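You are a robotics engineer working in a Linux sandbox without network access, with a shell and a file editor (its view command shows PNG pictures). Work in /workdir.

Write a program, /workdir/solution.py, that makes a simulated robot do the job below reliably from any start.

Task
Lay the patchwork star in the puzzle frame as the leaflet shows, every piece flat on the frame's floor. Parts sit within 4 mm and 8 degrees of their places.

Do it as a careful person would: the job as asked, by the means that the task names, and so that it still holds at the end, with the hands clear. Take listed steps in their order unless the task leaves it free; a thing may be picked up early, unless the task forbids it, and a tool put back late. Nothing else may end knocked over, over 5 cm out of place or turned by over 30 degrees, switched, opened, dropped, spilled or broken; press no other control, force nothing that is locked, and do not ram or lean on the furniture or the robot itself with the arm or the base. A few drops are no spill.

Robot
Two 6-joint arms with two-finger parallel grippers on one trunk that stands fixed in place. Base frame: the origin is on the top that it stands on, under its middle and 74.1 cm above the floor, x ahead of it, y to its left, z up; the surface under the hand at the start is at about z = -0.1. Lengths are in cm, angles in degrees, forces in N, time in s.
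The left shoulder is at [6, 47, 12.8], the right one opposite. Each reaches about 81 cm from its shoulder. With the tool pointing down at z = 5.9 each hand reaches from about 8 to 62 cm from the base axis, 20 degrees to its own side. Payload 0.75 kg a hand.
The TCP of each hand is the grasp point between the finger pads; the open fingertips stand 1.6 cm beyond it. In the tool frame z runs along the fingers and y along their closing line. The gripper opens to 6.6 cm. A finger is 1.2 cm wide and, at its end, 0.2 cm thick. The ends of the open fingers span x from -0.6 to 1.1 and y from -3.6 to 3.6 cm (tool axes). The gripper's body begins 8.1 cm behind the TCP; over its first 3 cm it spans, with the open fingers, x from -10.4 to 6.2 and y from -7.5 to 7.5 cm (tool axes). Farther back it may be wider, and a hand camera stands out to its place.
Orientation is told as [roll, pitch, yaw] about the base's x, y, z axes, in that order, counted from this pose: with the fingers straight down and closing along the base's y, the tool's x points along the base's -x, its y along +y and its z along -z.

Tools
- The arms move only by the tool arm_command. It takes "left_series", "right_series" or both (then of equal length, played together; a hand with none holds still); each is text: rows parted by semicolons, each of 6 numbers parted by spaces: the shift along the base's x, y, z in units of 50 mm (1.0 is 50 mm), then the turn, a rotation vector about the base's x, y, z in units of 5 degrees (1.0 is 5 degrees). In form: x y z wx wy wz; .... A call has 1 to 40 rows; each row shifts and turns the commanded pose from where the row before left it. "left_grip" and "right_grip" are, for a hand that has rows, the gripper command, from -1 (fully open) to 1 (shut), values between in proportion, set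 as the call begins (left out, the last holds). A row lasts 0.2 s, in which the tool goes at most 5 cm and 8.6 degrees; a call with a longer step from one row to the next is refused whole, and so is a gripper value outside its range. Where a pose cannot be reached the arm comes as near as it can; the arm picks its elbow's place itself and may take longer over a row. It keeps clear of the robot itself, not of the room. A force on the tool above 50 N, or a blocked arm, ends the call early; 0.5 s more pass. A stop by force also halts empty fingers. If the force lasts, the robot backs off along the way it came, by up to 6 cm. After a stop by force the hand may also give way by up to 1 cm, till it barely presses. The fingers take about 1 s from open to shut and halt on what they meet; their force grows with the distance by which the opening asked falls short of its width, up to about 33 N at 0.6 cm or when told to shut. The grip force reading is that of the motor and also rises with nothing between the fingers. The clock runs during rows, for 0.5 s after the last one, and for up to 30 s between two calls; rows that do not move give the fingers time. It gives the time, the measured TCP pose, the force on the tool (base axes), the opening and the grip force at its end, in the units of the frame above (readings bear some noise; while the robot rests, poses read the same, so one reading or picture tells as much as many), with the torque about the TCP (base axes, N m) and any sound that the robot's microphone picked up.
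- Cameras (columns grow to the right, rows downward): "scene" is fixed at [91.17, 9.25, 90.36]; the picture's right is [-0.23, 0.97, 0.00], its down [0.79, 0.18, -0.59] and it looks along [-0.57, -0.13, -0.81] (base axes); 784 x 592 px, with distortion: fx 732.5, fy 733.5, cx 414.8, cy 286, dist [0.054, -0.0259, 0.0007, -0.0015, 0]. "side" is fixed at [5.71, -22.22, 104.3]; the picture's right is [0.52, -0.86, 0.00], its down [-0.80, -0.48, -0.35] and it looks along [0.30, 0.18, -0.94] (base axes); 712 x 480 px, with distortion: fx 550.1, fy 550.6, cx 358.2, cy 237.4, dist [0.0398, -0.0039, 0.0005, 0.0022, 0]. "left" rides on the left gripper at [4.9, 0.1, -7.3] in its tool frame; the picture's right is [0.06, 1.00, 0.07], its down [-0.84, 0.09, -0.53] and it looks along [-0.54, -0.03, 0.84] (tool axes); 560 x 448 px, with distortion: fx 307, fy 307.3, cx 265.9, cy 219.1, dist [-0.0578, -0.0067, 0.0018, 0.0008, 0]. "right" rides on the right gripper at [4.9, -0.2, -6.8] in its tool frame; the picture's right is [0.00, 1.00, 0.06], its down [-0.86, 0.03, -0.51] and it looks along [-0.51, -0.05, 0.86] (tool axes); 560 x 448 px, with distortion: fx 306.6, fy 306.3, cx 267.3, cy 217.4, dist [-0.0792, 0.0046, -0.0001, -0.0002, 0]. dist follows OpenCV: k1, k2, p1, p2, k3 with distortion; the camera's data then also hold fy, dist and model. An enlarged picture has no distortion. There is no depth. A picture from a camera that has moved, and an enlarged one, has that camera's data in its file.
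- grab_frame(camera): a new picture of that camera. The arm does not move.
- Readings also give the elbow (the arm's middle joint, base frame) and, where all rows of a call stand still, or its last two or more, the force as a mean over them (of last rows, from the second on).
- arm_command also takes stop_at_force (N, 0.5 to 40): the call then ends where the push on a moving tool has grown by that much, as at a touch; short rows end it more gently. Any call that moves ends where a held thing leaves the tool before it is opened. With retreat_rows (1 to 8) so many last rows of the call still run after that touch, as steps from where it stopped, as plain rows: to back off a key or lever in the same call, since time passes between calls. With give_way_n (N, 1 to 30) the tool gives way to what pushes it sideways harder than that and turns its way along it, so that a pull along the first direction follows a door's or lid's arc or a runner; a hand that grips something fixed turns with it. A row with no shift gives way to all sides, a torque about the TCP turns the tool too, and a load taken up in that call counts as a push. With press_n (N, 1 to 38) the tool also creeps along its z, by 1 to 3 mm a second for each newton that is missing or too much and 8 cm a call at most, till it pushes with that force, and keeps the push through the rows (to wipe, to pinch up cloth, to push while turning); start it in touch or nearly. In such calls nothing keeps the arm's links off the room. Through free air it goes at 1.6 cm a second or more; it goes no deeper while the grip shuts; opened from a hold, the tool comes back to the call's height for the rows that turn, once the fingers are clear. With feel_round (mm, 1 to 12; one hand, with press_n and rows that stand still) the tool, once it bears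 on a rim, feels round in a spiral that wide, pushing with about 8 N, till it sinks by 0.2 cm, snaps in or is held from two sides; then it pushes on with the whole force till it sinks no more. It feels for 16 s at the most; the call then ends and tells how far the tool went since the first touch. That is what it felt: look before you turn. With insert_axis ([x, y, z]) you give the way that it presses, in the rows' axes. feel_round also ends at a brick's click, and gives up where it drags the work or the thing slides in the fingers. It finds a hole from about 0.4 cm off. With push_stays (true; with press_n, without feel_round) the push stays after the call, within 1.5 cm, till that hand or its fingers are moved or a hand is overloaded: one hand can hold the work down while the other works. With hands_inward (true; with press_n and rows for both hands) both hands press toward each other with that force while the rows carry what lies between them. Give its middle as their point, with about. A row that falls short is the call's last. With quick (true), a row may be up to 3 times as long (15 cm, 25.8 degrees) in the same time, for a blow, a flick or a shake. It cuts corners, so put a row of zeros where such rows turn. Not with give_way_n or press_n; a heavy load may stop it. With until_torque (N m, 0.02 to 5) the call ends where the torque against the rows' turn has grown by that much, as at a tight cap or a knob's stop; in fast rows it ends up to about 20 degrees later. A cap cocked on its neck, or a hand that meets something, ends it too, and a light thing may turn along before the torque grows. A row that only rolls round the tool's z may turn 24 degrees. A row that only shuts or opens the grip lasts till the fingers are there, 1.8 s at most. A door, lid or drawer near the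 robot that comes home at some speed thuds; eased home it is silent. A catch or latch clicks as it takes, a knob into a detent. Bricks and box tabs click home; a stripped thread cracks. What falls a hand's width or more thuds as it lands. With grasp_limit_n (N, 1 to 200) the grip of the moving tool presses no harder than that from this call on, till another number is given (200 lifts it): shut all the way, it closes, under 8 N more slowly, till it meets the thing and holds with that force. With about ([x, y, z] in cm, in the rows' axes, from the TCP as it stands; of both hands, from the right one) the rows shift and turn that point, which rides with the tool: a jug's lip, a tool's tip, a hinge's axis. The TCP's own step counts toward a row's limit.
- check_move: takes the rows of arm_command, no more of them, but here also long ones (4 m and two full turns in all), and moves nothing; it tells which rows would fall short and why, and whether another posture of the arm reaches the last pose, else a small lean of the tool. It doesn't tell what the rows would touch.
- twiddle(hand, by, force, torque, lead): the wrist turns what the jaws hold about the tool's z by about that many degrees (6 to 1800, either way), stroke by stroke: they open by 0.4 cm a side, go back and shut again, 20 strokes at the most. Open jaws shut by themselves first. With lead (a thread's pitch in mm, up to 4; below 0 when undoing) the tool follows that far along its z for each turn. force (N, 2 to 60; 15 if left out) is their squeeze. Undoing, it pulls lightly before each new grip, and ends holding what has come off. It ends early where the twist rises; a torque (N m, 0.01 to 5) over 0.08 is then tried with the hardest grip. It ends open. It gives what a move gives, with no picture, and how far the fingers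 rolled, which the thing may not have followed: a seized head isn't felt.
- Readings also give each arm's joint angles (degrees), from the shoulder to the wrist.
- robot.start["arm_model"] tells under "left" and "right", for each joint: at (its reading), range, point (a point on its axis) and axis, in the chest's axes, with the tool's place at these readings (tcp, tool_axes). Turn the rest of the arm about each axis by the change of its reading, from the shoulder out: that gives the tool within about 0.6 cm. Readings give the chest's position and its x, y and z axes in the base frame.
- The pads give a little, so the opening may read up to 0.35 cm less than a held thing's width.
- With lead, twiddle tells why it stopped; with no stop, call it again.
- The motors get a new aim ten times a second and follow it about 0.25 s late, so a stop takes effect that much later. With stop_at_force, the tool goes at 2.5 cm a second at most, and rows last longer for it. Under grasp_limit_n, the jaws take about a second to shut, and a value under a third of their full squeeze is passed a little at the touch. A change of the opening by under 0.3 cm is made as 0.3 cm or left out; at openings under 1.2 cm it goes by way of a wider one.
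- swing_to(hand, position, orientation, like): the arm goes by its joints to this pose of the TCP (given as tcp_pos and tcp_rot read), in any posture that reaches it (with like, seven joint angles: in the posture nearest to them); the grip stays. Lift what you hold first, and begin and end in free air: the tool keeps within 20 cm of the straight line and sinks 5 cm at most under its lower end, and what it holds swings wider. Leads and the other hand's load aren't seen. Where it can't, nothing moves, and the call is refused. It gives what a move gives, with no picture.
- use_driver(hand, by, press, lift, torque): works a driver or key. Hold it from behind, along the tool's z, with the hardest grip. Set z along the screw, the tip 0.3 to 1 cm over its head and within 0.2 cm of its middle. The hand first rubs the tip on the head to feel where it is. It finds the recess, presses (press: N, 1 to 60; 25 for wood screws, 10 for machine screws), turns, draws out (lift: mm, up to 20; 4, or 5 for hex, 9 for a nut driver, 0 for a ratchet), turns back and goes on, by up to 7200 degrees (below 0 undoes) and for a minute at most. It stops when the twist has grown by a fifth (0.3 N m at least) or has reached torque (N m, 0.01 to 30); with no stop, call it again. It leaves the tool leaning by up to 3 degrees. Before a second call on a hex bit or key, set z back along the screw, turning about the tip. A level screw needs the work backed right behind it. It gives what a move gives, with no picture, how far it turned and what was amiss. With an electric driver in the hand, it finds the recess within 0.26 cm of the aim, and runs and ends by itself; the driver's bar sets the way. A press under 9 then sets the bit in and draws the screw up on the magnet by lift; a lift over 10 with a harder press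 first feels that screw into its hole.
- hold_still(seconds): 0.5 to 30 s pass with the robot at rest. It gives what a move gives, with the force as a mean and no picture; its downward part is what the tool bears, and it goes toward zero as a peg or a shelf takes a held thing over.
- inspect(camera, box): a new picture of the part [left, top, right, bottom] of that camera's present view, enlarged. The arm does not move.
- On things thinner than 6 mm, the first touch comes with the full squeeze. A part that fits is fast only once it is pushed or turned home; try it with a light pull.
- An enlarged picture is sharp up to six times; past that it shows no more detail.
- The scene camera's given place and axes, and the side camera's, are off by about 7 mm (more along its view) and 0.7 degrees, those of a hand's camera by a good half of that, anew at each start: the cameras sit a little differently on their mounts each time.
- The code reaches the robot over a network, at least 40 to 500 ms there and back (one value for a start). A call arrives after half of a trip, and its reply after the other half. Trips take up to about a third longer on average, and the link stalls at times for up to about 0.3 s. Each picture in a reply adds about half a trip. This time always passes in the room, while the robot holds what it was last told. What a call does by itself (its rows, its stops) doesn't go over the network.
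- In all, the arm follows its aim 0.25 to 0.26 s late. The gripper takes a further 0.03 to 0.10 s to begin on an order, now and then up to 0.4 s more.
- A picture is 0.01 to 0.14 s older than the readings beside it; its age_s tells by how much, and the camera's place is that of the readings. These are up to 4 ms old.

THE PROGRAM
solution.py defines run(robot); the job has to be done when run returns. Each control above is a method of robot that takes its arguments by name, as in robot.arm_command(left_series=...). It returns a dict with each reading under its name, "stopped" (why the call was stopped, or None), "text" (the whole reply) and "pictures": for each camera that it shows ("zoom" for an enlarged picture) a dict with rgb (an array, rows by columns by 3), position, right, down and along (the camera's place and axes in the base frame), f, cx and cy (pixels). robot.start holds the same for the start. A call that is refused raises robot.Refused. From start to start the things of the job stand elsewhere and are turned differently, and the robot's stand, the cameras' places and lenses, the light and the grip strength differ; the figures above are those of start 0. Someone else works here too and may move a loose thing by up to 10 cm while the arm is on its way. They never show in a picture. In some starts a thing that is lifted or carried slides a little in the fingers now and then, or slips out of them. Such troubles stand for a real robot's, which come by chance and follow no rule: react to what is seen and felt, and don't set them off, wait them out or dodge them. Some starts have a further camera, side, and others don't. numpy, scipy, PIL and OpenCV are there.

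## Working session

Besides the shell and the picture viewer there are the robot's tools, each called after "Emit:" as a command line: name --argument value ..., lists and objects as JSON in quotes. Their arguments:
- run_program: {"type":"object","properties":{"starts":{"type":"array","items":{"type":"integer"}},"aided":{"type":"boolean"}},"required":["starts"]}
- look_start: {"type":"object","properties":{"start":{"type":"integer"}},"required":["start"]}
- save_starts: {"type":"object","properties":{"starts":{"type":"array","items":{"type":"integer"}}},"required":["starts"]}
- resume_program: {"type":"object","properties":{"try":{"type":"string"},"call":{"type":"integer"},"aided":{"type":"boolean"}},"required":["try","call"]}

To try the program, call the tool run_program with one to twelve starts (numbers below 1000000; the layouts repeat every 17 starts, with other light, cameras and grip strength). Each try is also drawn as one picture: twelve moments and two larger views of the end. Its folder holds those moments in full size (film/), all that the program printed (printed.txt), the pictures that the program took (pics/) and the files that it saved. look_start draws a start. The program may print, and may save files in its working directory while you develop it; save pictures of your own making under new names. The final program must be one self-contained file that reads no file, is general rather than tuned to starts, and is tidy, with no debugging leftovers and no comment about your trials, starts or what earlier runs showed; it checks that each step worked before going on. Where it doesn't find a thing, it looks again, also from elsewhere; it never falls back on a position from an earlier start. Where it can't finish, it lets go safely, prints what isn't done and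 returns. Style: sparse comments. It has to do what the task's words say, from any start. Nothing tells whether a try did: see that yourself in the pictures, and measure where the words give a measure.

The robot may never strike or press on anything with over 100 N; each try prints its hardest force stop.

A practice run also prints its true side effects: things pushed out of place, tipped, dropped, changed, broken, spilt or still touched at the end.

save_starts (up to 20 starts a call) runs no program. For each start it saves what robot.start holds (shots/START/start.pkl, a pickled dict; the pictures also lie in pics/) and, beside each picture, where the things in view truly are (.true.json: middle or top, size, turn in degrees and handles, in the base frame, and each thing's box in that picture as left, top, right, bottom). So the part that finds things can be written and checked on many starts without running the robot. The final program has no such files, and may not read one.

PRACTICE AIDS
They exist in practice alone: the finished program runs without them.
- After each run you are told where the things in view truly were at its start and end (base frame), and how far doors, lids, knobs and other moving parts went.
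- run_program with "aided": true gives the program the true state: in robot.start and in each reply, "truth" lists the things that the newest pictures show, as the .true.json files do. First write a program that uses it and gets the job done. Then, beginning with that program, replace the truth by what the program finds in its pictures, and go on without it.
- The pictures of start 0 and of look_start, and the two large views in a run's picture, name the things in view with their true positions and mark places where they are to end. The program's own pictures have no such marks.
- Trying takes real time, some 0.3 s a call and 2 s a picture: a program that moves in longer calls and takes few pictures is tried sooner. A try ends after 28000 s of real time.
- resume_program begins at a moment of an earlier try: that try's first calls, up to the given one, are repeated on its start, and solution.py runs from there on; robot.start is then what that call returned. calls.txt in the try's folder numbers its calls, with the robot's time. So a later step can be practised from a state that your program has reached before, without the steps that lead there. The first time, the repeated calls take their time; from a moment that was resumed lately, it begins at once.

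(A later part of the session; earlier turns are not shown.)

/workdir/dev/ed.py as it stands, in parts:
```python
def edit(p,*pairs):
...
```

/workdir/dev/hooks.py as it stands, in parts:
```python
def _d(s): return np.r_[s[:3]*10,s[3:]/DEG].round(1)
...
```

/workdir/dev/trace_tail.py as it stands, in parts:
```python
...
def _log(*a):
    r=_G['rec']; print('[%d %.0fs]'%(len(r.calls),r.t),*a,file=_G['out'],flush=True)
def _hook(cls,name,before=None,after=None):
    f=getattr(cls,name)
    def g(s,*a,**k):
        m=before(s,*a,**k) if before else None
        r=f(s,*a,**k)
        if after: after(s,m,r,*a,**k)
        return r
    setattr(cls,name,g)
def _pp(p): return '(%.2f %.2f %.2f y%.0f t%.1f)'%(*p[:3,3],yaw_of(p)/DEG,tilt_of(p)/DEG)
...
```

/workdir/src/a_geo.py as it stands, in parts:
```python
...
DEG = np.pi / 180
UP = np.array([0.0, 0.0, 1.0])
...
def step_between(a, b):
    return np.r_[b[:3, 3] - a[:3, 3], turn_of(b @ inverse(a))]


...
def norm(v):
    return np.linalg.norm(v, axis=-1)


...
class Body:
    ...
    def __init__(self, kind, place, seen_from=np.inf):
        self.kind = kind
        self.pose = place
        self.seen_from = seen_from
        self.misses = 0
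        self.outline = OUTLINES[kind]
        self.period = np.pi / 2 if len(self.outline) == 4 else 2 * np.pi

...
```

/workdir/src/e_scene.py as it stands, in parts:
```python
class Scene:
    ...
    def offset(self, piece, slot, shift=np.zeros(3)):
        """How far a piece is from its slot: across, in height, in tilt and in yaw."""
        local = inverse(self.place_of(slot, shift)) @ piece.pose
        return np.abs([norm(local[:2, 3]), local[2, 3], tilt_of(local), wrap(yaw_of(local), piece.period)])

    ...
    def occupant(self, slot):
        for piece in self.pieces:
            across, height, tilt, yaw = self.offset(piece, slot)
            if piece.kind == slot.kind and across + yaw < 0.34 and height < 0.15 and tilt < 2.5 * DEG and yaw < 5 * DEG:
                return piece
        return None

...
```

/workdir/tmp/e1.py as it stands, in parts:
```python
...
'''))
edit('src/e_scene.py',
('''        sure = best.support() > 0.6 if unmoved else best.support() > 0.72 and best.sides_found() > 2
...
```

```bash
cd /workdir && cat src/d_arm.py
```

```text
def tool_axes(yaw, lean=0.0):
    """Fingers down, closing across the yaw direction and leaning along it."""
    return about("z", yaw) @ about("y", -lean) @ TOOL_DOWN


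def eased(count):
    return (1 - np.cos(np.linspace(0, np.pi, count + 1)[1:])) / 2


class Chain:
    """Closed-form kinematics of waist, shoulder, elbow and a three-axis wrist."""

    JOINTS = [0, 1, 3, 4, 5, 6]
    COMFORT = np.radians([[-150, 150], [-90, 66], [32, 180], [-60, 60], [25, 120], [-165, 165]])

    def __init__(self, model, chest):
        at = np.radians(model["at"])[self.JOINTS]
        points, axes = np.array(model["point"])[self.JOINTS], np.array(model["axis"])[self.JOINTS]
        tool = Rotation.from_matrix(np.array(model["tool_axes"]).T).as_matrix()
        upper, fore = points[2] - points[1], points[4] - points[2]
        heading = np.arctan2(-axes[1, 0], axes[1, 1])
        dips = [np.arctan2(-link[2], link @ about("z", heading)[:, 0]) for link in (upper, fore)]
        limits = np.radians(model["range"])[self.JOINTS]
        self.low = np.maximum(limits[:, 0] + 5 * DEG, self.COMFORT[:, 0])
        self.high = np.minimum(limits[:, 1] - 5 * DEG, self.COMFORT[:, 1])
        self.shoulder = points[1] + chest
        self.links = norm(upper), norm(fore)
        self.hand = tool.T @ (model["tcp"] - points[4])
        self.signs = np.sign([axes[0, 2], 1, 1, axes[3] @ fore, 1, axes[5] @ tool[:, 2]])
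        self.zero = np.r_[[heading, dips[0], dips[1] - dips[0]] - (self.signs * at)[:3], 0, 0, 0]
        self.flange = np.eye(3)
        self.flange = self.forward(at)[:3, :3].T @ tool

    def hinges(self, joints):
        """The axis of each joint, a point on it, and the tool's pose."""
        axes, points, point, turned = [], [], self.shoulder, np.eye(3)
        for axis, angle, length in zip("zyyxyx", self.signs * joints + self.zero, (0, *self.links, 0, 0, 0)):
            axes.append(turned[:, "xyz".index(axis)])
            points.append(point)
            turned = turned @ about(axis, angle)
            point = point + turned[:, 0] * length
        turned = turned @ self.flange
        return np.array(axes), np.array(points), pose(point + turned @ self.hand, turned)

    def forward(self, joints):
        return self.hinges(joints)[2]

    def wrist(self, tool):
        return tool[..., :3, 3] - tool[..., :3, :3] @ self.hand - self.shoulder

    def joints(self, tool):
        x, y, z = np.moveaxis(self.wrist(tool), -1, 0)
        a, b = self.links
        bend = np.arccos(np.clip((x * x + y * y + z * z - a * a - b * b) / (2 * a * b), -1, 1))
        heading = np.arctan2(y, x)
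        dip = np.arctan2(-z, np.hypot(x, y)) - np.arctan2(b * np.sin(bend), a + b * np.cos(bend))
        r = about("y", -dip - bend) @ about("z", -heading) @ tool[..., :3, :3] @ self.flange.T
        angles = np.stack([heading, dip, bend, np.arctan2(r[..., 1, 0], -r[..., 2, 0]),
                           np.arccos(np.clip(r[..., 0, 0], -1, 1)), np.arctan2(r[..., 0, 1], r[..., 0, 2])], -1)
        return wrap((angles - self.zero) * self.signs)

    def room(self, tool):
        joints = self.joints(tool)
        return np.minimum(joints - self.low, self.high - joints)

    def strain(self, tool):
        """Zero in easy postures, about one at a joint's limit and infinite beyond it."""
        room = self.room(tool)
        return np.where(room < 0, np.inf, ramp(room, 20 * DEG, 0) ** 2).sum(-1)

    def arc(self, start, end, pace=3.0):
        """Tool poses that swing the wrist round the shoulder, keeping a held piece level."""
        ends = []
        for tool in (start, end):
            wrist = self.wrist(tool)
            heading, yaw = np.arctan2(wrist[1], wrist[0]), yaw_of(tool[:3, :3] @ TOOL_DOWN)
            roll = -self.signs[5] * self.joints(tool)[5]
            tilt = turn_of(about("z", -yaw) @ tool[:3, :3] @ TOOL_DOWN)
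            ends.append(np.r_[heading, norm(wrist[:2]), tool[2, 3], heading + roll + wrap(yaw - heading - roll), tilt])
        change = ends[1] - ends[0]
        length = norm(change[:3] * [max(ends[0][1], ends[1][1]), 1, 1]) + 20 * norm(change[4:]) + 8 * abs(change[3])
        count = int(np.pi / 2 * max(length / pace, norm(change[3:]) / (2.3 * DEG * pace))) + 3
        path = []
        for heading, radius, height, yaw, *tilt in ends[0] + eased(count)[:, None] * change:
            axes = about("z", yaw) @ turn(tilt) @ TOOL_DOWN
            x, y, _ = self.shoulder + about("z", heading)[:, 0] * radius + axes @ self.hand
            path.append(pose((x, y, height), axes))


class HandCamera:
    """A hand camera's seat on the tool, its white balance and the part of its picture that the fingers hide."""

    # A finger's silhouette in the tool's axes, with y counted outward from its pad.
    FINGER = np.array([[1.46, 1.41, -1.5], [0.8, 0.15, 1.6], [0.8, 0, 1.6], [-0.21, 0, 1.6], [-1.3, 0.26, -2.0]])

    def __init__(self, pictures, readings, opening):
        views = [View(picture) for picture in pictures]
        seats = [inverse(reading) @ view.pose for reading, view in zip(readings, views)]
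        self.told_seat = stepped(seats[0], np.mean([step_between(seats[0], seat) for seat in seats], 0))
        for view in views:
            view.pose = self.told_seat
        shift = np.zeros(3)
        for span, count, width in ((0.9, 19, 3.0), (0.16, 17, 1.2)):
            trials = shift + np.stack(np.meshgrid(*[np.linspace(-span, span, count)] * 3), -1).reshape(-1, 3)
            shift = trials[np.argmax(self._contrast(views, opening, trials, width) - 0.02 * norm(trials) ** 2)]
        self.seat = shifted(self.told_seat, shift)
        self.grey = self._grey(views)
        rows, columns = views[0].clear.shape
        pixels = np.stack(np.meshgrid(np.arange(columns), np.arange(rows)), -1).reshape(-1, 2)
        self.rays = unit(views[0].rays(pixels)).reshape(rows, columns, 3).astype(np.float32)

    def _fingers(self, opening):
        return [(side, (self.FINGER + [0, opening / 2, 0]) * [1, side, 1]) for side in (-1, 1)]

    def _contrast(self, views, opening, shifts, width):
        """How much darker the pictures are inside the fingers' outline than outside, for each shift of the seat."""
        lights, contrasts = [np.log(view.rgb.max(-1) + 15) for view in views], []
        for side, outline in self._fingers(opening):
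            for a, b, count in zip(outline, outline[1:], (12, 3, 7, 12)):
                points = a + np.linspace(0.12, 0.88, count)[:, None] * (b - a) - shifts[:, None]
                pixels = views[0].project(points)
                along = unit(views[0].project(points + 0.01 * (b - a)) - pixels)
                out = side * width * along @ np.array([[0.0, 1], [-1, 0]])
                steps = np.tanh([(sample(light, pixels + out) - sample(light, pixels - out)) / 0.6 for light in lights])
                contrasts.append(np.maximum(steps, -0.5 * steps).mean(0))
        return np.hstack(contrasts).mean(1)

    @staticmethod
    def _grey(views):
        colours = np.vstack([view.colours(cv2.blur(view.rgb, (4, 4))[::4, ::4]).reshape(-1, 3) for view in views])
        tints, grey = colours[colours[:, 0] > 4, 1:], np.array([0.07, 0.1])
        for _ in range(30):
            grey = np.average(tints, 0, np.exp(-norm((tints - grey) / [0.03, 0.06]) ** 2 / 2) + 1e-12)
        return np.r_[0, grey]

    def clear(self, opening):
        clear = self.rays[..., 0] > -2.2 * self.rays[..., 2]
        for side, outline in self._fingers(opening):
            corners = np.r_[outline[:1] + [0, side, 0], outline] - self.seat[:3, 3]
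            planes = side * unit(np.cross(corners[:-1], corners[1:]))
            beyond = self.rays @ planes.T.astype(np.float32) > 0.014
            clear &= beyond[..., -1] | beyond[..., 0] & beyond[..., 1:].any(-1)
        return clear


class Arm:
    """Moves one arm by its readings, corrected by the errors that the calibration has found."""

    # Likely errors: joint angles, their effect on place alone, the tool's seat, the base, and a passing rest.
    PASSING = np.r_[[0.08] * 3, [0.2 * DEG] * 3]
    ERRORS = np.r_[np.radians([0.7, 1, 1, 3, 3, 3, 0.3, 0.3, 0.3, 1.2, 1.2, 0.1]), [0.25] * 3, [0.7 * DEG] * 3,
                   [0.2] * 3, PASSING]
    BACKLASH = np.radians([0.15, 0.55, 0.25, 0.08, 0.08, 0.1])
    JERK = np.radians([0.05, 0.12, 0.2, 0.15, 0.15, 0.15])
    OPEN = 6.6
    EMPTY = 0.35

    def __init__(self, robot, side):
        self.robot, self.side = robot, side
        self.chain = Chain(robot.start["arm_model"][side], np.array(robot.start["chest position"]))
        self.errors = np.zeros(len(self.ERRORS))
        self.play = np.zeros(6)
        self._note(robot.start)
        self.camera = HandCamera([robot.start["pictures"][side]], [self.read], self.opening)
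        self.aim = pose(self.read[:3, 3], TOOL_DOWN)
        self.free_lag = self.lag

    def _note(self, reply):
        angles = Rotation.from_euler("xyz", reply[self.side + "_tcp_rot"], degrees=True)
        self.read = pose(reply[self.side + "_tcp_pos"], angles.as_matrix() @ TOOL_DOWN)
        self.opening = reply[self.side + "_opening"]
        self.pressing = reply[self.side + "_wrist_force"][2] > 4.5

    def effects(self, read):
        """How each error shifts and turns the tool."""
        axes, points, _ = self.chain.hinges(self.chain.joints(read))
        levers, none = np.cross(axes, read[:3, 3] - points).T, np.zeros((3, 6))
        seat = np.kron(np.eye(2), read[:3, :3])
        return np.hstack([np.block([[levers, levers], [axes.T, none]]), seat, np.eye(6, 3), np.eye(6)])

    def corrected(self, read):
        return stepped(read, self.effects(read) @ self.errors)

    @property
    def pose(self):
        return self.corrected(self.read)

    @property
    def yaw(self):
        return yaw_of(self.pose[:3, :3] @ TOOL_DOWN)

    @property
    def lag(self):
        """How far the joints trail their command, beyond their play."""
        return wrap(self.chain.joints(self.aim) - self.chain.joints(self.read)) - self.BACKLASH * self.play

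    @property
    def jacobian(self):
        return self.effects(self.read)[:, :6] * self.chain.signs

    @property
    def preload(self):
        """How far the tool would spring if nothing held it back."""
        return self.jacobian[:3] @ (self.lag - self.free_lag)

    def reading_at(self, goal):
        read = goal
        for _ in range(4):
            read = stepped(goal, -self.effects(read) @ self.errors)
        return read

    def _command(self, rows, **options):
        series = ";".join(" ".join(f"{value:.5f}" for value in row / np.repeat([5, 5 * DEG], 3)) for row in rows)
        reply = self.robot.arm_command(**{self.side + "_series": series}, **options)
        self._note(reply)
        return reply["stopped"]

    def follow(self, changes, slack=False):
        """Turns the joints row by row, taking up the play of those that move and slackening the others."""
        joints, aims = self.chain.joints(self.aim), [self.aim]
        for change in changes:
            play = np.clip(self.play + change / (0.1 * DEG), -1, 1) * (change != 0) * (not slack)
            joints, self.play = joints + change + self.BACKLASH * (play - self.play), play
            last = aims[-1]
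            step = step_between(last, self.chain.forward(joints))
            parts = int(max(norm(step[:3]) / 4.8, norm(step[3:]) / (8.3 * DEG))) + 1
            aims += [stepped(last, step * (part + 1) / parts) for part in range(parts)]
        for first in range(0, len(aims) - 1, 40):
            chunk = aims[first:first + 41]
            stopped = self._command([step_between(a, b) for a, b in zip(chunk, chunk[1:])])
            self.aim = self.read if stopped else chunk[-1]
            if stopped:
                self.free_lag = self.lag
                raise Trouble(f"the {self.side} arm was stopped: {stopped}")

    def trace(self, path):
        self.follow(wrap(np.diff(self.chain.joints(np.array([self.read, *path])), axis=0)))
        self.free_lag = self.lag

    def relax(self):
        if norm(self.preload) > 0.3:
            self.follow([self.free_lag - self.lag], slack=True)

    def rise(self, height):
        """Lifts the tool by the shoulder alone, so that it does not drag what it bears on."""
        self.follow([np.eye(6)[1] * (height - min(self.preload[2], 0)) / self.jacobian[2, 1] / 3] * 3)

    def glide(self, goal, pace=0.6):
        step = step_between(self.read, self.reading_at(goal))
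        count = int(np.pi / 2 * max(norm(step[:3]), 15 * norm(step[3:])) / pace) + 2
        self.trace([stepped(self.read, share * step) for share in eased(count)])

    def inch(self, goal, tolerance):
        """One step toward the goal with as few joints as will do, since each that moves may jerk."""
        miss = step_between(self.pose, goal) / tolerance
        effects = self.jacobian / tolerance[:, None]
        options = []
        for used in list(product((0, 1), repeat=6))[1:]:
            part = effects * used
            change = np.linalg.solve(part.T @ part + np.eye(6) / (3 * DEG) ** 2, part.T @ miss)
            options.append((norm(miss - part @ change) ** 2 + ((part * self.JERK) ** 2).sum(), change))
        change = min(options, key=itemgetter(0))[1]
        count = int(np.abs(change).max() / (0.5 * DEG)) + 2
        self.follow([change / count] * min(count, 20))

    def amiss(self, goal, tolerance):
        miss = np.abs(step_between(self.pose, goal)) / tolerance
        return np.repeat([norm(miss[:2]), miss[2], norm(miss[3:5]), miss[5]], [2, 1, 2, 1]) > 1

    def settle(self, goal, tolerance, tries=12, until_touch=False):
        """Inches up to the goal, but no deeper or farther than where the hand bears on something."""
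        for left in range(tries, -1, -1):
            if self.pressing and until_touch:
                break
            if self.pressing:
                goal = shifted(goal, UP * max(self.pose[2, 3] + 0.1 - goal[2, 3], 0))
            amiss = self.amiss(goal, tolerance)
            if not amiss.any():
                return True
            if norm(self.preload[:2]) > 0.8:
                self.relax()
                break
            if left:
                self.inch(goal, np.where(amiss, 0.6, 1) * tolerance)
        return False

    def grip(self, opening):
        self._command(np.zeros((7, 6)), **{self.side + "_grip": 1 - 2 * opening / self.OPEN})

    def picture(self):
        return self.robot.grab_frame(camera=self.side)["pictures"][self.side]

    def view_of(self, picture):
        view = View(picture, self.camera.grey)
        view.read = view.pose @ inverse(self.camera.told_seat)
        view.pose = self.corrected(view.read) @ self.camera.seat
        view.clear *= self.camera.clear(self.opening)
        return view

    def look(self):
        view = self.view_of(self.picture())
        self.read = view.read
        return view
```

```bash
cd /workdir && cp -r src src_v6 && cd dev && cat > e_.py <<'EOF'
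from ed import edit
edit('src/a_geo.py', ("        self.misses = 0\n", "        self.misses = 0\n        self.axis = UP\n"))
edit('src/e_scene.py', ("""        for piece in self.pieces:
            across, height, tilt, yaw = self.offset(piece, slot)
            if piece.kind == slot.kind and across + yaw < 0.34 and height < 0.15 and tilt < 2.5 * DEG and yaw < 5 * DEG:
""", """        for piece in [piece for piece in self.pieces if piece.kind == slot.kind]:
            across, height, tilt, yaw = self.offset(piece, slot)
            if across + yaw < 0.34 and height < 0.15 and tilt < 2.5 * DEG and yaw < 5 * DEG:
"""))
EOF
python e_.py; cd .. ; cat dev/faults2.py; cat dev/build.sh; cat dev/summ.py | head -60
```

```text
_lay=Job.lay
def _mislay(s):
    if not _G['rec'].start.get('truth'): return _lay(s)
    if 'bad' not in _G:
        r=_G['rng']=np.random.default_rng(int(abs(sum(_G['rec'].start['left_tcp_pos'])+_G['rec'].start['pictures']['left']['f'])*1000)); _G['bad']={int(r.integers(4,12)),int(r.integers(12,16))}
    slot=s.plan.slot; i=s.slots.index(slot)
    if i not in _G['bad']: return _lay(s)
    out=slot.outward; slot.outward=slot.offset*_G['rng'].uniform(0.3,0.6)
    try: _lay(s)
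    finally: slot.outward=out
    _G['bad'].remove(i); P=s.scene.place_of(slot,out); p=min(s.scene.pieces,key=lambda p:norm(p.pose[:3,3]-P[:3,3]))
    _log('FAULT mislaid',i,_d(step_between(P,p.pose))); p.pose,p.seen_from=P,0
Job.lay=_mislay
#!/bin/bash
# build.sh [final] | build.sh dev "extra python"
cd /workdir
cat src/*.py > solution.py
if [ "$1" != final ]; then
python - "$2" <<'PY'
import sys
t=open('/workdir/dev/trace_tail.py').read().replace("exec(open('/workdir/dev/hooks.py').read())",open('/workdir/dev/hooks.py').read())
open('/workdir/solution.py','a').write(t+sys.argv[1]+'\n')
PY
fi
python -c "import solution" && wc -l solution.py; rm -rf __pycache__
import sys,glob,re,pickle,numpy as np
for d in sorted(glob.glob(f'/workdir/runs/{sys.argv[1]}*')):
    L=open(d+'/trace.txt').read().splitlines(); T=[l for l in L if ' TAKE ' in l]
    s,c=pickle.load(open(d+'/rec.pkl','rb')); F=[(max(np.linalg.norm(x[2][a+'_wrist_force']) for a in('left','right')),i+1) for i,x in enumerate(c) if isinstance(x[2],dict) and 'left_wrist_force' in x[2]]
    sup=lambda k:min([(float(re.search(r'all ([\d.]+)',l)[1]),l[1:l.index(' ')]) for l in L if f']   {k} ' in l] or [0])
    print('==',d.split('/')[-1],'takes',len(T),'relays',sum('slot None' in l for l in T),'maxcost',max([float(re.search(r'cost ([\d.]+)',l)[1]) for l in T] or [0]),'F %.0f@%d'%max(F),'minsup',sup('piece'),sup('inhand'),sup('frame'),*[l[l.index('first'):] for l in L if 's] cell' in l],L[-1])
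    for l in L:
        if re.search(r'\] +(TROUBLE|SEARCH|GONE|NEW|Traceback|FAULT|LOCATE|RESCUE|PICKED)',l): print('  ',l[:125])
        if 'INSPECT' in l: print('  ',l[:l.index('[',5)],'max',max([float(x) for x in re.findall(r'\d\.\d',l[l.index('[',5):])]),*[x[x.index('HOLE'):] for x in L if 'HOLE' in x])
```

```bash
cd /workdir && cat src/f_plan.py
```

```text
YAWS = np.radians(np.arange(0, 360, 10))
LEANS = np.radians([0, -10, 10, -20, 20, -28, 30])
PAD = np.array([0.28, 0, 0.9])
GRIP_HEIGHT = 0.26
GRIP_OPENING = 2.5
GRIPPER_BODY = raised(rim_points(np.array([[-10.4, -7.5], [6.5, -7.5], [6.5, 7.5], [-10.4, 7.5]]), 0, 4), -8.1)
Plan = namedtuple("Plan", "cost arm piece grip place slot")


class Planner:
    """Chooses arms, grips, viewpoints and paths."""

    def __init__(self, scene):
        self.scene, self.room = scene, scene.room
        self.failed_grips = []

    @staticmethod
    def body_points(tools):
        return GRIPPER_BODY @ np.swapaxes(tools[..., :3, :3], -1, -2) + tools[..., None, :3, 3]

    def crowding(self, tools):
        return 0.5 * np.maximum(self.room.intrusion(self.body_points(tools)) + 1, 0) ** 2

    def viewpoint(self, arm, target, distance, yaw, slant=0.0):
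        """A tool pose that has the target in the free part of the picture, from farther off if need be."""
        axes = tool_axes(yaw + YAWS[:, None], np.radians(np.arange(-20, 51, 10)))
        rays = axes @ unit(np.array([-0.36, 0, 1]))
        farther = np.arange(0, 37, 3).reshape(-1, 1, 1)
        tools = pose(target - (distance + farther)[..., None] * rays - axes @ arm.camera.seat[:3, 3], axes)
        askew = (np.arccos(-rays[..., 2]) - slant) / 0.6
        cost = (arm.chain.strain(tools) + wrap(YAWS)[:, None] ** 2 + askew ** 2 + 5 * askew ** 4 + 0.6 * farther
                + self.crowding(tools) + np.maximum(self.scene.table_z + 9 - tools[..., 2, 3], 0) * 100)
        if np.isinf(cost.min()):
            raise Trouble("no view of that place is in reach")
        return tools.reshape(-1, 4, 4)[cost.argmin()]

    def path(self, arm, goal):
        """Readings that lead to the goal, bowed away from whatever stands near the way."""
        path = arm.chain.arc(arm.read, arm.reading_at(goal))
        bow = np.sin(np.pi * eased(len(path)))[:, None]
        options = []
        for shift in product((0, -4, 4, -9, 9), (0, -6, 6), (0, 8)):
            tools = shifted(path, bow * shift)
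            options.append((self.crowding(tools).max() + np.minimum(arm.chain.strain(tools), 60).mean()
                            + 0.05 * norm(np.multiply(shift, (1, 1, 4))), tools))
        return min(options, key=itemgetter(0))[1]

    def grips(self):
        return pose(UP * GRIP_HEIGHT * self.scene.cell, tool_axes(YAWS[:, None], LEANS)) @ pose(-PAD)

    def awkwardness(self, arm, piece, tools):
        """The cost of tool poses that hold the piece at one place, from posture, things close by and past failures."""
        cell, middle = self.scene.cell, tools.reshape(-1, 4, 4)[:, :3, 3].mean(0)
        cost = np.maximum(arm.chain.strain(tools), arm.chain.strain(shifted(tools, 6 * UP))) + self.crowding(tools)
        for other in self.scene.pieces:
            if other is not piece and norm(other.pose[:3, 3] - middle) < 6.5:
                knob = apply(other.pose, UP * KNOB_HEIGHT * cell) - tools[..., :3, 3]
                x, y, z = np.einsum("...i,...ij->j...", knob, tools[..., :3, :3])
                depth = np.maximum(1.6 - z, 0)
                room = np.hypot(np.maximum(np.abs(x - PAD[0]) - 0.5 - 0.3 * depth, 0),
                                np.maximum(np.abs(y) - GRIP_OPENING / 2 - 0.15 - 0.41 * depth, 0))
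                cost = cost + 12 * np.maximum(KNOB_RADIUS * cell + 0.7 - room, 0) ** 2
        for by_arm, failed in self.failed_grips:
            if norm(failed[:2, 3] - middle[:2]) < 2.5:
                cost = cost + 1.6 * ramp(tools[..., :3, 0] @ failed[:3, 0], -0.3, 1) + 0.4 * (by_arm is arm)
        return cost

    def grip_costs(self, arm, piece, place):
        return self.awkwardness(arm, piece, place @ self.grips()) + 0.2 * np.abs(LEANS / 0.35) + 0.4 * (LEANS / 0.35) ** 4

    def places(self, piece, slot):
        return [self.scene.place_of(slot) @ flat(0, 0, 0, yaw) for yaw in np.arange(0, 6, piece.period)]

    def stops(self, piece):
        """Free places for setting a piece down: on the bare table, or in the middle of the frame."""
        scene, cell = self.scene, self.scene.cell
        others = [other for other in scene.pieces if other is not piece]
        radius = norm(piece.outline).max() * cell
        spots = self.room.bare_spots([scene.frame, *others], cell, radius + 0.5)
        stops = sorted(raised(spots, scene.table_z + THICKNESS * cell), key=lambda stop: abs(stop[1]) + 0.3 * abs(stop[0] - 25))
        middle = np.r_[scene.frame.pose[:2, 3], scene.resting_height(scene.frame.pose)]
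        free = all(gap_between(circle(radius, 16) + middle[:2], other.footprint(cell)) > 0.7 for other in others)
        return stops[:60] + [middle] * free

    def direct(self, piece, slot):
        plans = []
        for arm in self.scene.arms:
            taking = self.grip_costs(arm, piece, piece.pose)
            for place in self.places(piece, slot):
                cost = taking + self.grip_costs(arm, piece, place)
                way = 0.01 * norm(place[:3, 3] - piece.pose[:3, 3]) + 0.05 * abs(wrap(yaw_of(place) - yaw_of(piece.pose)))
                plans.append(Plan(cost.min() + way, arm, piece, self.grips().reshape(-1, 4, 4)[cost.argmin()], place, slot))
        plan = min(plans, key=itemgetter(0))
        return plan._replace(cost=np.inf) if self.scene.in_the_way(slot, piece) else plan

    def by_way_of_a_stop(self, piece, slot):
        """A plan to set the piece down where it can be taken again, turned or by the other arm."""
        arms = self.scene.arms
        turned = (np.arange(len(YAWS))[:, None] + np.arange(len(YAWS))) % len(YAWS)
        taking = {arm: self.grip_costs(arm, piece, piece.pose) for arm in arms}
        laying = {arm: np.min([self.grip_costs(arm, piece, place) for place in self.places(piece, slot)], 0) if slot else 0
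                  for arm in arms}
        plans = [Plan(np.inf, None, piece, None, None, None)]
        for stop in self.stops(piece):
            there = {arm: self.grip_costs(arm, piece, pose(stop))[turned] for arm in arms}
            onward = np.min([(there[arm] + laying[arm]).min((1, 2)) for arm in arms], 0)
            way = 0.01 * (norm(stop - piece.pose[:3, 3]) + norm(stop - self.scene.frame.pose[:3, 3]))
            for arm in arms:
                cost = there[arm] + taking[arm] + onward[:, None, None]
                yaw, *grip = np.unravel_index(cost.argmin(), cost.shape)
                plans.append(Plan(cost.min() + way + 2, arm, piece, self.grips()[tuple(grip)], flat(*stop, YAWS[yaw]), None))
        return min(plans, key=itemgetter(0))

    def next_move(self, pieces, slots):
        """The easiest move of the best pairing of pieces and slots; a piece astray in the frame goes first."""
        for piece, slot in product(pieces, slots):
            if self.scene.nearly_in(piece, slot) and not self.scene.in_the_way(slot, piece):
                pieces, slots = [piece], [slot]
        plans = [[self.direct(piece, slot) for slot in slots] for piece in pieces]
        pairs = zip(*linear_sum_assignment([[min(plan.cost, 5) for plan in row] for row in plans]))
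        plan = min((plans[row][column] for row, column in pairs),
                   key=lambda plan: (not self.scene.in_frame(plan.piece.pose), plan.cost))
        blocking = self.scene.in_the_way(plan.slot, plan.piece)
        if blocking:
            plan = self.by_way_of_a_stop(max(blocking, key=lambda piece: piece.pose[2, 3]), None)
        elif plan.cost > 2.5:
            plan = min(plan, self.by_way_of_a_stop(plan.piece, plan.slot), key=itemgetter(0))
        if plan.cost > 55:
            self.scene.forget(plan.piece)
            raise Trouble(f"a {plan.piece.kind} piece or its place is out of reach")
        return plan

    def face_grips(self, piece):
        """Grips on a piece's two faces: the cost, the tool's pose as it comes and once it holds, and the slant from
        which the piece falls flat when let go."""
        cell = self.scene.cell
        for normal, offset in zip(*sides(piece.outline)):
            far = piece.outline[piece.outline @ normal < 0].mean(0) * cell
            depth = min(norm(far) - KNOB_RADIUS * cell - 0.4, 1.9)
            point, yaw = np.r_[far - unit(far) * (depth - 0.7), -THICKNESS * cell / 2], np.arctan2(*-normal[::-1])
            slant = pose(rotation=about("y", -min(np.arctan2(offset, 0.17) - 12 * DEG, 55 * DEG)) @ about("z", -yaw))
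            for aside, skew, side in product(np.radians([-30, -15, 0, 15, 30]), np.radians([-20, 0, 20]), (UP, -UP)):
                out = about("z", yaw + aside)[:, 0]
                pads = pose(point, np.c_[np.cross(out, side), side, -out])
                yield (1 + 2 * (1.9 - depth) ** 2 + 2 * abs(skew) + 6 * abs(aside),
                       pads @ pose(rotation=about("x", skew)) @ pose(-PAD), pads @ pose(-PAD), slant)

    def stooping(self, arm, piece, tools):
        """Like awkwardness, for tool poses that lean so far that the gripper's body comes near the table or a knob."""
        body, ground = self.body_points(tools), self.scene.frame.pose[2, 3]
        for other in self.scene.pieces:
            knob = apply(other.pose, UP * KNOB_HEIGHT * self.scene.cell)
            ground = np.maximum(ground, knob[2] - np.maximum(norm(body[..., :2] - knob[:2]) - 3.5, 0))
        return (self.awkwardness(arm, piece, tools) + 3 * np.maximum(ground + 1.2 - body[..., 2], 0).max(-1) ** 2
                + 4 * (1 + tools[..., 2, 2]))

    def rescue(self, piece, arms):
        """A plan to take a fallen piece by its knob or its faces and stand it on a free place, if there is a way."""
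        cell = self.scene.cell
        by_knob = [(4 * (1 + grip[2, 2]), grip, grip, pose()) for grip in self.grips().reshape(-1, 4, 4)]
        costs, comings, grips, slants = map(np.array, zip(*by_knob, *self.face_grips(piece)))
        taking = np.array([costs + self.stooping(arm, piece, piece.pose @ comings) for arm in arms])
        which, best = np.unravel_index(taking.argmin(), taking.shape)
        gripped = Body(piece.kind, piece.pose @ comings[best] @ inverse(grips[best]))
        lift = max(-(apply(slants[best], raised(piece.outline, -THICKNESS))[:, 2].min() + THICKNESS) * cell - 0.25, 0)
        plan = Plan(25, arms[which], gripped, grips[best], None, None)
        for stop in self.stops(piece):
            places = pose(stop + UP * lift, about("z", YAWS)) @ slants[best]
            cost = taking.min() + self.stooping(plan.arm, piece, places @ plan.grip) + 0.03 * abs(stop[1])
            plan = min(plan, plan._replace(cost=cost.min(), place=places[cost.argmin()]), key=itemgetter(0))
        return plan

    def toppling(self, piece, arm):
        """The way of the shut fingers that pull over a piece which stands on its knob."""
        cell = self.scene.cell
        foot = apply(piece.pose, UP * KNOB_HEIGHT * cell)
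        points = apply(piece.pose, raised(rim_points(piece.outline * 0.65, 0, 3), -THICKNESS) * cell)
        levers = (points - foot) * (1, 1, 0)
        room = self.scene.leeway("green", pose(points + 1.5 * unit(levers)))
        best = np.argmax(2 * points[:, 2] + np.clip(room, -2, 1) - np.abs(norm(levers) - 2.2))
        out = unit(levers[best])
        pivot = foot + out * KNOB_RADIUS * cell
        tips = np.array([turn(np.cross(UP, out) * angle) @ (points[best] - 0.35 * UP - pivot)
                         for angle in np.radians(np.arange(0, 46, 3))])
        tools = pose(pivot + tips[tips[:, 2] > min(1.1, tips[0, 2] - 0.3)], tool_axes(YAWS[:, None])) @ pose(-PAD - 0.7 * UP)
        costs = self.awkwardness(arm, piece, tools).max(1)
        if costs.min() > 25:
            raise Trouble(f"a fallen {piece.kind} piece is out of reach")
        return tools[costs.argmin()]

    def onward(self, plan, held, slots):
        """The plan made anew for a piece that is already in the fingers."""
        grip = inverse(held.pose)
        options = [(0, place, slot) for slot in slots if slot.kind == held.kind and not self.scene.in_the_way(slot, held)
                   for place in self.places(held, slot)]
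        options += [(4 + 0.01 * abs(stop[1]), flat(*stop, yaw), None) for stop in self.stops(held) for yaw in YAWS[::4]]
        plans = [Plan(cost + self.awkwardness(plan.arm, held, place @ grip), plan.arm, plan.piece, grip, place, slot)
                 for cost, place, slot in options]
        return min([plan._replace(cost=20, place=plan.piece.pose, slot=None), *plans], key=itemgetter(0))
```

```bash
cd /workdir && ls runs | grep 026; dev/build.sh dev "$(cat dev/faults2.py)"; cat dev/hooks.py | cut -c1-220
```

```text
026_start22
026_start29
026_start33
026_start36
026_start39
026_start41
1974 solution.py
def _d(s): return np.r_[s[:3]*10,s[3:]/DEG].round(1)
_hook(Job,'__init__',after=lambda s,*a:_G.update(job=s))
_hook(Trouble,'__init__',before=lambda s,*a:_log('TROUBLE',*a))
_fit=fit
def fit(view,*a,**k):
    r=_fit(view,*a,**k); _G['fit']=(view,r[0]); _G['sups']=_G.get('sups',[])[-2:]+[next(iter(r[0].values())).support()]; return r
def _ed():
    e=_G['fit'][1]; g=np.concatenate([x.good for x in e.values()]); f=next(iter(e.values()))
    return 'sup %.2f n%d sides %d all %.2f n%d'%(f.support(),f.count,f.sides_found(),g.mean() if len(g) else 0,len(g))
_hook(Scene,'sight_frame',before=lambda s,arm,*a,**k:inverse(s.frame.pose)@arm.pose if s.frame else None,
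      after=lambda s,m,r,arm,view,guess=None,shift=0:_log('  frame',arm.side[0],'guess' if guess is not None else 'SURPRISE' if shift else '',r,_ed(),*((_d(step_between(m,inverse(s.frame.pose)@arm.pose)) if m is not None
def _prep(s,*a):
    for arm in s.arms: _log(arm.side,'seat',arm.camera.seat[:3,3]-arm.camera.told_seat[:3,3],arm.camera.grey,arm.errors[:6]/DEG)
    r=_G['rec']; r.truth=r.start.get('truth')
    _log('cell',s.scene.cell,r.truth and r.truth[0]['size'][0]/2/FRAME_OUTER,_vs(s.scene.frame),'first',s.slots[8].kind,'pieces',len(s.scene.pieces))
    for p in s.scene.pieces: _log('   ',p.kind,_pp(p.pose),_vs(p))
_hook(Job,'prepare',after=_prep)
def _take(s,p):
    g=p.grip[:3,:3]@TOOL_DOWN
    _log('TAKE',p.piece.kind,p.arm.side,_pp(p.piece.pose),'->',_pp(p.place),'slot',s.slots.index(p.slot) if p.slot else None,'cost %.2f yaw %.0f lean %.0f'%(p.cost,yaw_of(g)/DEG,np.arcsin(g[2,0])/DEG),_vs(p.piece))
def _knob(s): return 'knob %s axis %s'%(((apply(s.held.pose,UP*GRIP_HEIGHT*s.scene.cell)-PAD)*10).round(1),(s.held.pose[:2,2]/DEG).round(1))
_hook(Job,'take',before=_take,after=lambda s,m,r,p:_log('  held',p.arm.opening,_knob(s)))
_hook(Job,'sight_piece',before=lambda s,arm,p,*a:p.pose,after=lambda s,m,r,arm,p,*a:_log('  piece',_ed(),_d(step_between(m,p.pose))))
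_hook(Job,'sight_held',before=lambda s,*a:s.held.pose,after=lambda s,m,r,*a:_log('  inhand','all %.2f'%max(_G['sups']),_d(step_between(m,s.held.pose)),_knob(s)))
_hook(Arm,'settle',before=lambda s,*a,**k:len(_G['rec'].calls),after=lambda s,m,r,goal,*a,**k:_log('    settle',r,len(_G['rec'].calls)-m,_d(step_between(s.pose,goal)),_G['rec'].last[s.side+'_wrist_force']))
def _rel(s,m,r,*a):
    sc=s.scene; P=[p for p in sc.pieces if p.kind==m[0]]
    if not P: return _log('LAID lost')
    p=min(P,key=lambda p:norm(p.pose[:3,3]-m[1][:3,3])); sl=min([x for x in s.slots if x.kind==p.kind],key=lambda x:sc.offset(p,x)[0])
    _log('LAID',p.kind,'moved',_d(step_between(m[1],p.pose)),'off',sc.offset(p,sl)*[10,10,1/DEG,1/DEG],'from aim %.1f'%(sc.offset(p,sl,sl.outward)[0]*10),'clear %.1f'%(sc.clearance(p)*10),'open',sum(not sc.occupant(x) fo
_hook(Job,'release',before=lambda s,arm,*a:(s.held.kind,arm.pose@s.held.pose),after=_rel)

_hook(Job,'recover',before=lambda s,n:_log('RECOVER',n,s.held and s.held.kind))
_hook(Job,'search',before=lambda s,k:_log('SEARCH',k,*list(s.scene.lost_at[k])[:1]))
def _hole(s): return 10*min([gap_between(Body(s.held.kind,s.scene.entry(s.plan.slot)).footprint(s.scene.cell),p.footprint(s.scene.cell)) for p in s.scene.pieces])
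_hook(Job,'lower',before=lambda s,arm,tight:_log('  HOLE %.1f'%_hole(s)) if tight else _log('  gap %.1f'%_hole(s)))
_hook(Arm,'rise',before=lambda s,h:s.pose,after=lambda s,m,r,h:_log('BLOCKED',_d(step_between(m,s.pose))))
_hook(Scene,'update',before=lambda s,*a:list(s.pieces),after=lambda s,m,r,*a:[_log('  GONE' if p in m else '  NEW',p.kind,_pp(p.pose)) for p in set(m)^set(s.pieces) if _G['job'].slots])
def _insp(s,m,r):
    _log('INSPECT',r,[None if not s.scene.occupant(x) else round(float(10*s.scene.offset(s.scene.occupant(x),x)[0]),1) for x in s.slots])
_hook(Job,'inspect',after=_insp)
def _end(s,*a):
    rec=_G['rec']
    if not rec.start.get('truth'): return
    T=[_tbody(t) for t in rec.grab_frame(camera='scene')['truth'] if t['name'] in _KIND]
    sc=Scene(s.arms); sc.frame=[t for t in T if t.kind=='frame'][0]; sc.cell=[t for t in rec.truth if t['name']=='puzzle frame'][0]['size'][0]/2/FRAME_OUTER
    O=np.array([min([sc.offset(t,x)*[10,10,0,1/DEG]+[0,0,t.tilt,0] for x in s.slots if x.kind==t.kind],key=lambda o:o[0]) for t in T if t.kind!='frame'])
    _log('TRUTH',len(O),O[:,0].round(1),'max',O.max(0)); print('truth max',O.max(0))
_hook(Job,'withdraw',after=_end)

_hook(Silhouettes,'best',after=lambda s,m,r:_log('  LOCATE',s.kind,s.centre,r is not None and _pp(r),r is not None and _vs(Body(s.kind,r))))
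_hook(Planner,'rescue',after=lambda s,m,p,piece,arms:_log('  RESCUE',p.arm.side,'knob' if p.grip[2,2]<-0.5 else 'faces','cost %.1f lean %.0f skew %.0f'%(p.cost,180-tilt_of(p.piece.pose@p.grip)/DEG,norm(step_between(piece
_hook(Job,'topple',after=lambda s,m,r,arm,p:_log('  TOPPLED',p.kind))
_hook(Job,'pick_up',after=lambda s,m,r,p:_log('  PICKED',p.arm.opening))
_hook(Scene,'credible',before=lambda s,v,p:s.room.rules_out(p.pose),after=lambda s,m,r,v,p:m and _log('  CREDIBLE',r,p.kind,_pp(p.pose)))
```

```bash
cd /workdir && cat >> dev/hooks.py <<'EOF'
_hook(Scene,'gauge_lean',after=lambda s,m,r,v,p:p.axis[2]<np.cos(3*DEG) and _log('  LEAN',p.kind,_pp(p.pose),(p.axis[:2]/DEG).round(1)))
_hook(Arm,'relax',before=lambda s:(s.pose,s.preload),after=lambda s,m,r:norm(m[1])>0.3 and _log('  RELAX',(m[1]*10).round(1),_d(step_between(m[0],s.pose))))
EOF
dev/build.sh dev "$(cat dev/faults2.py)"
```

```text
1976 solution.py
```

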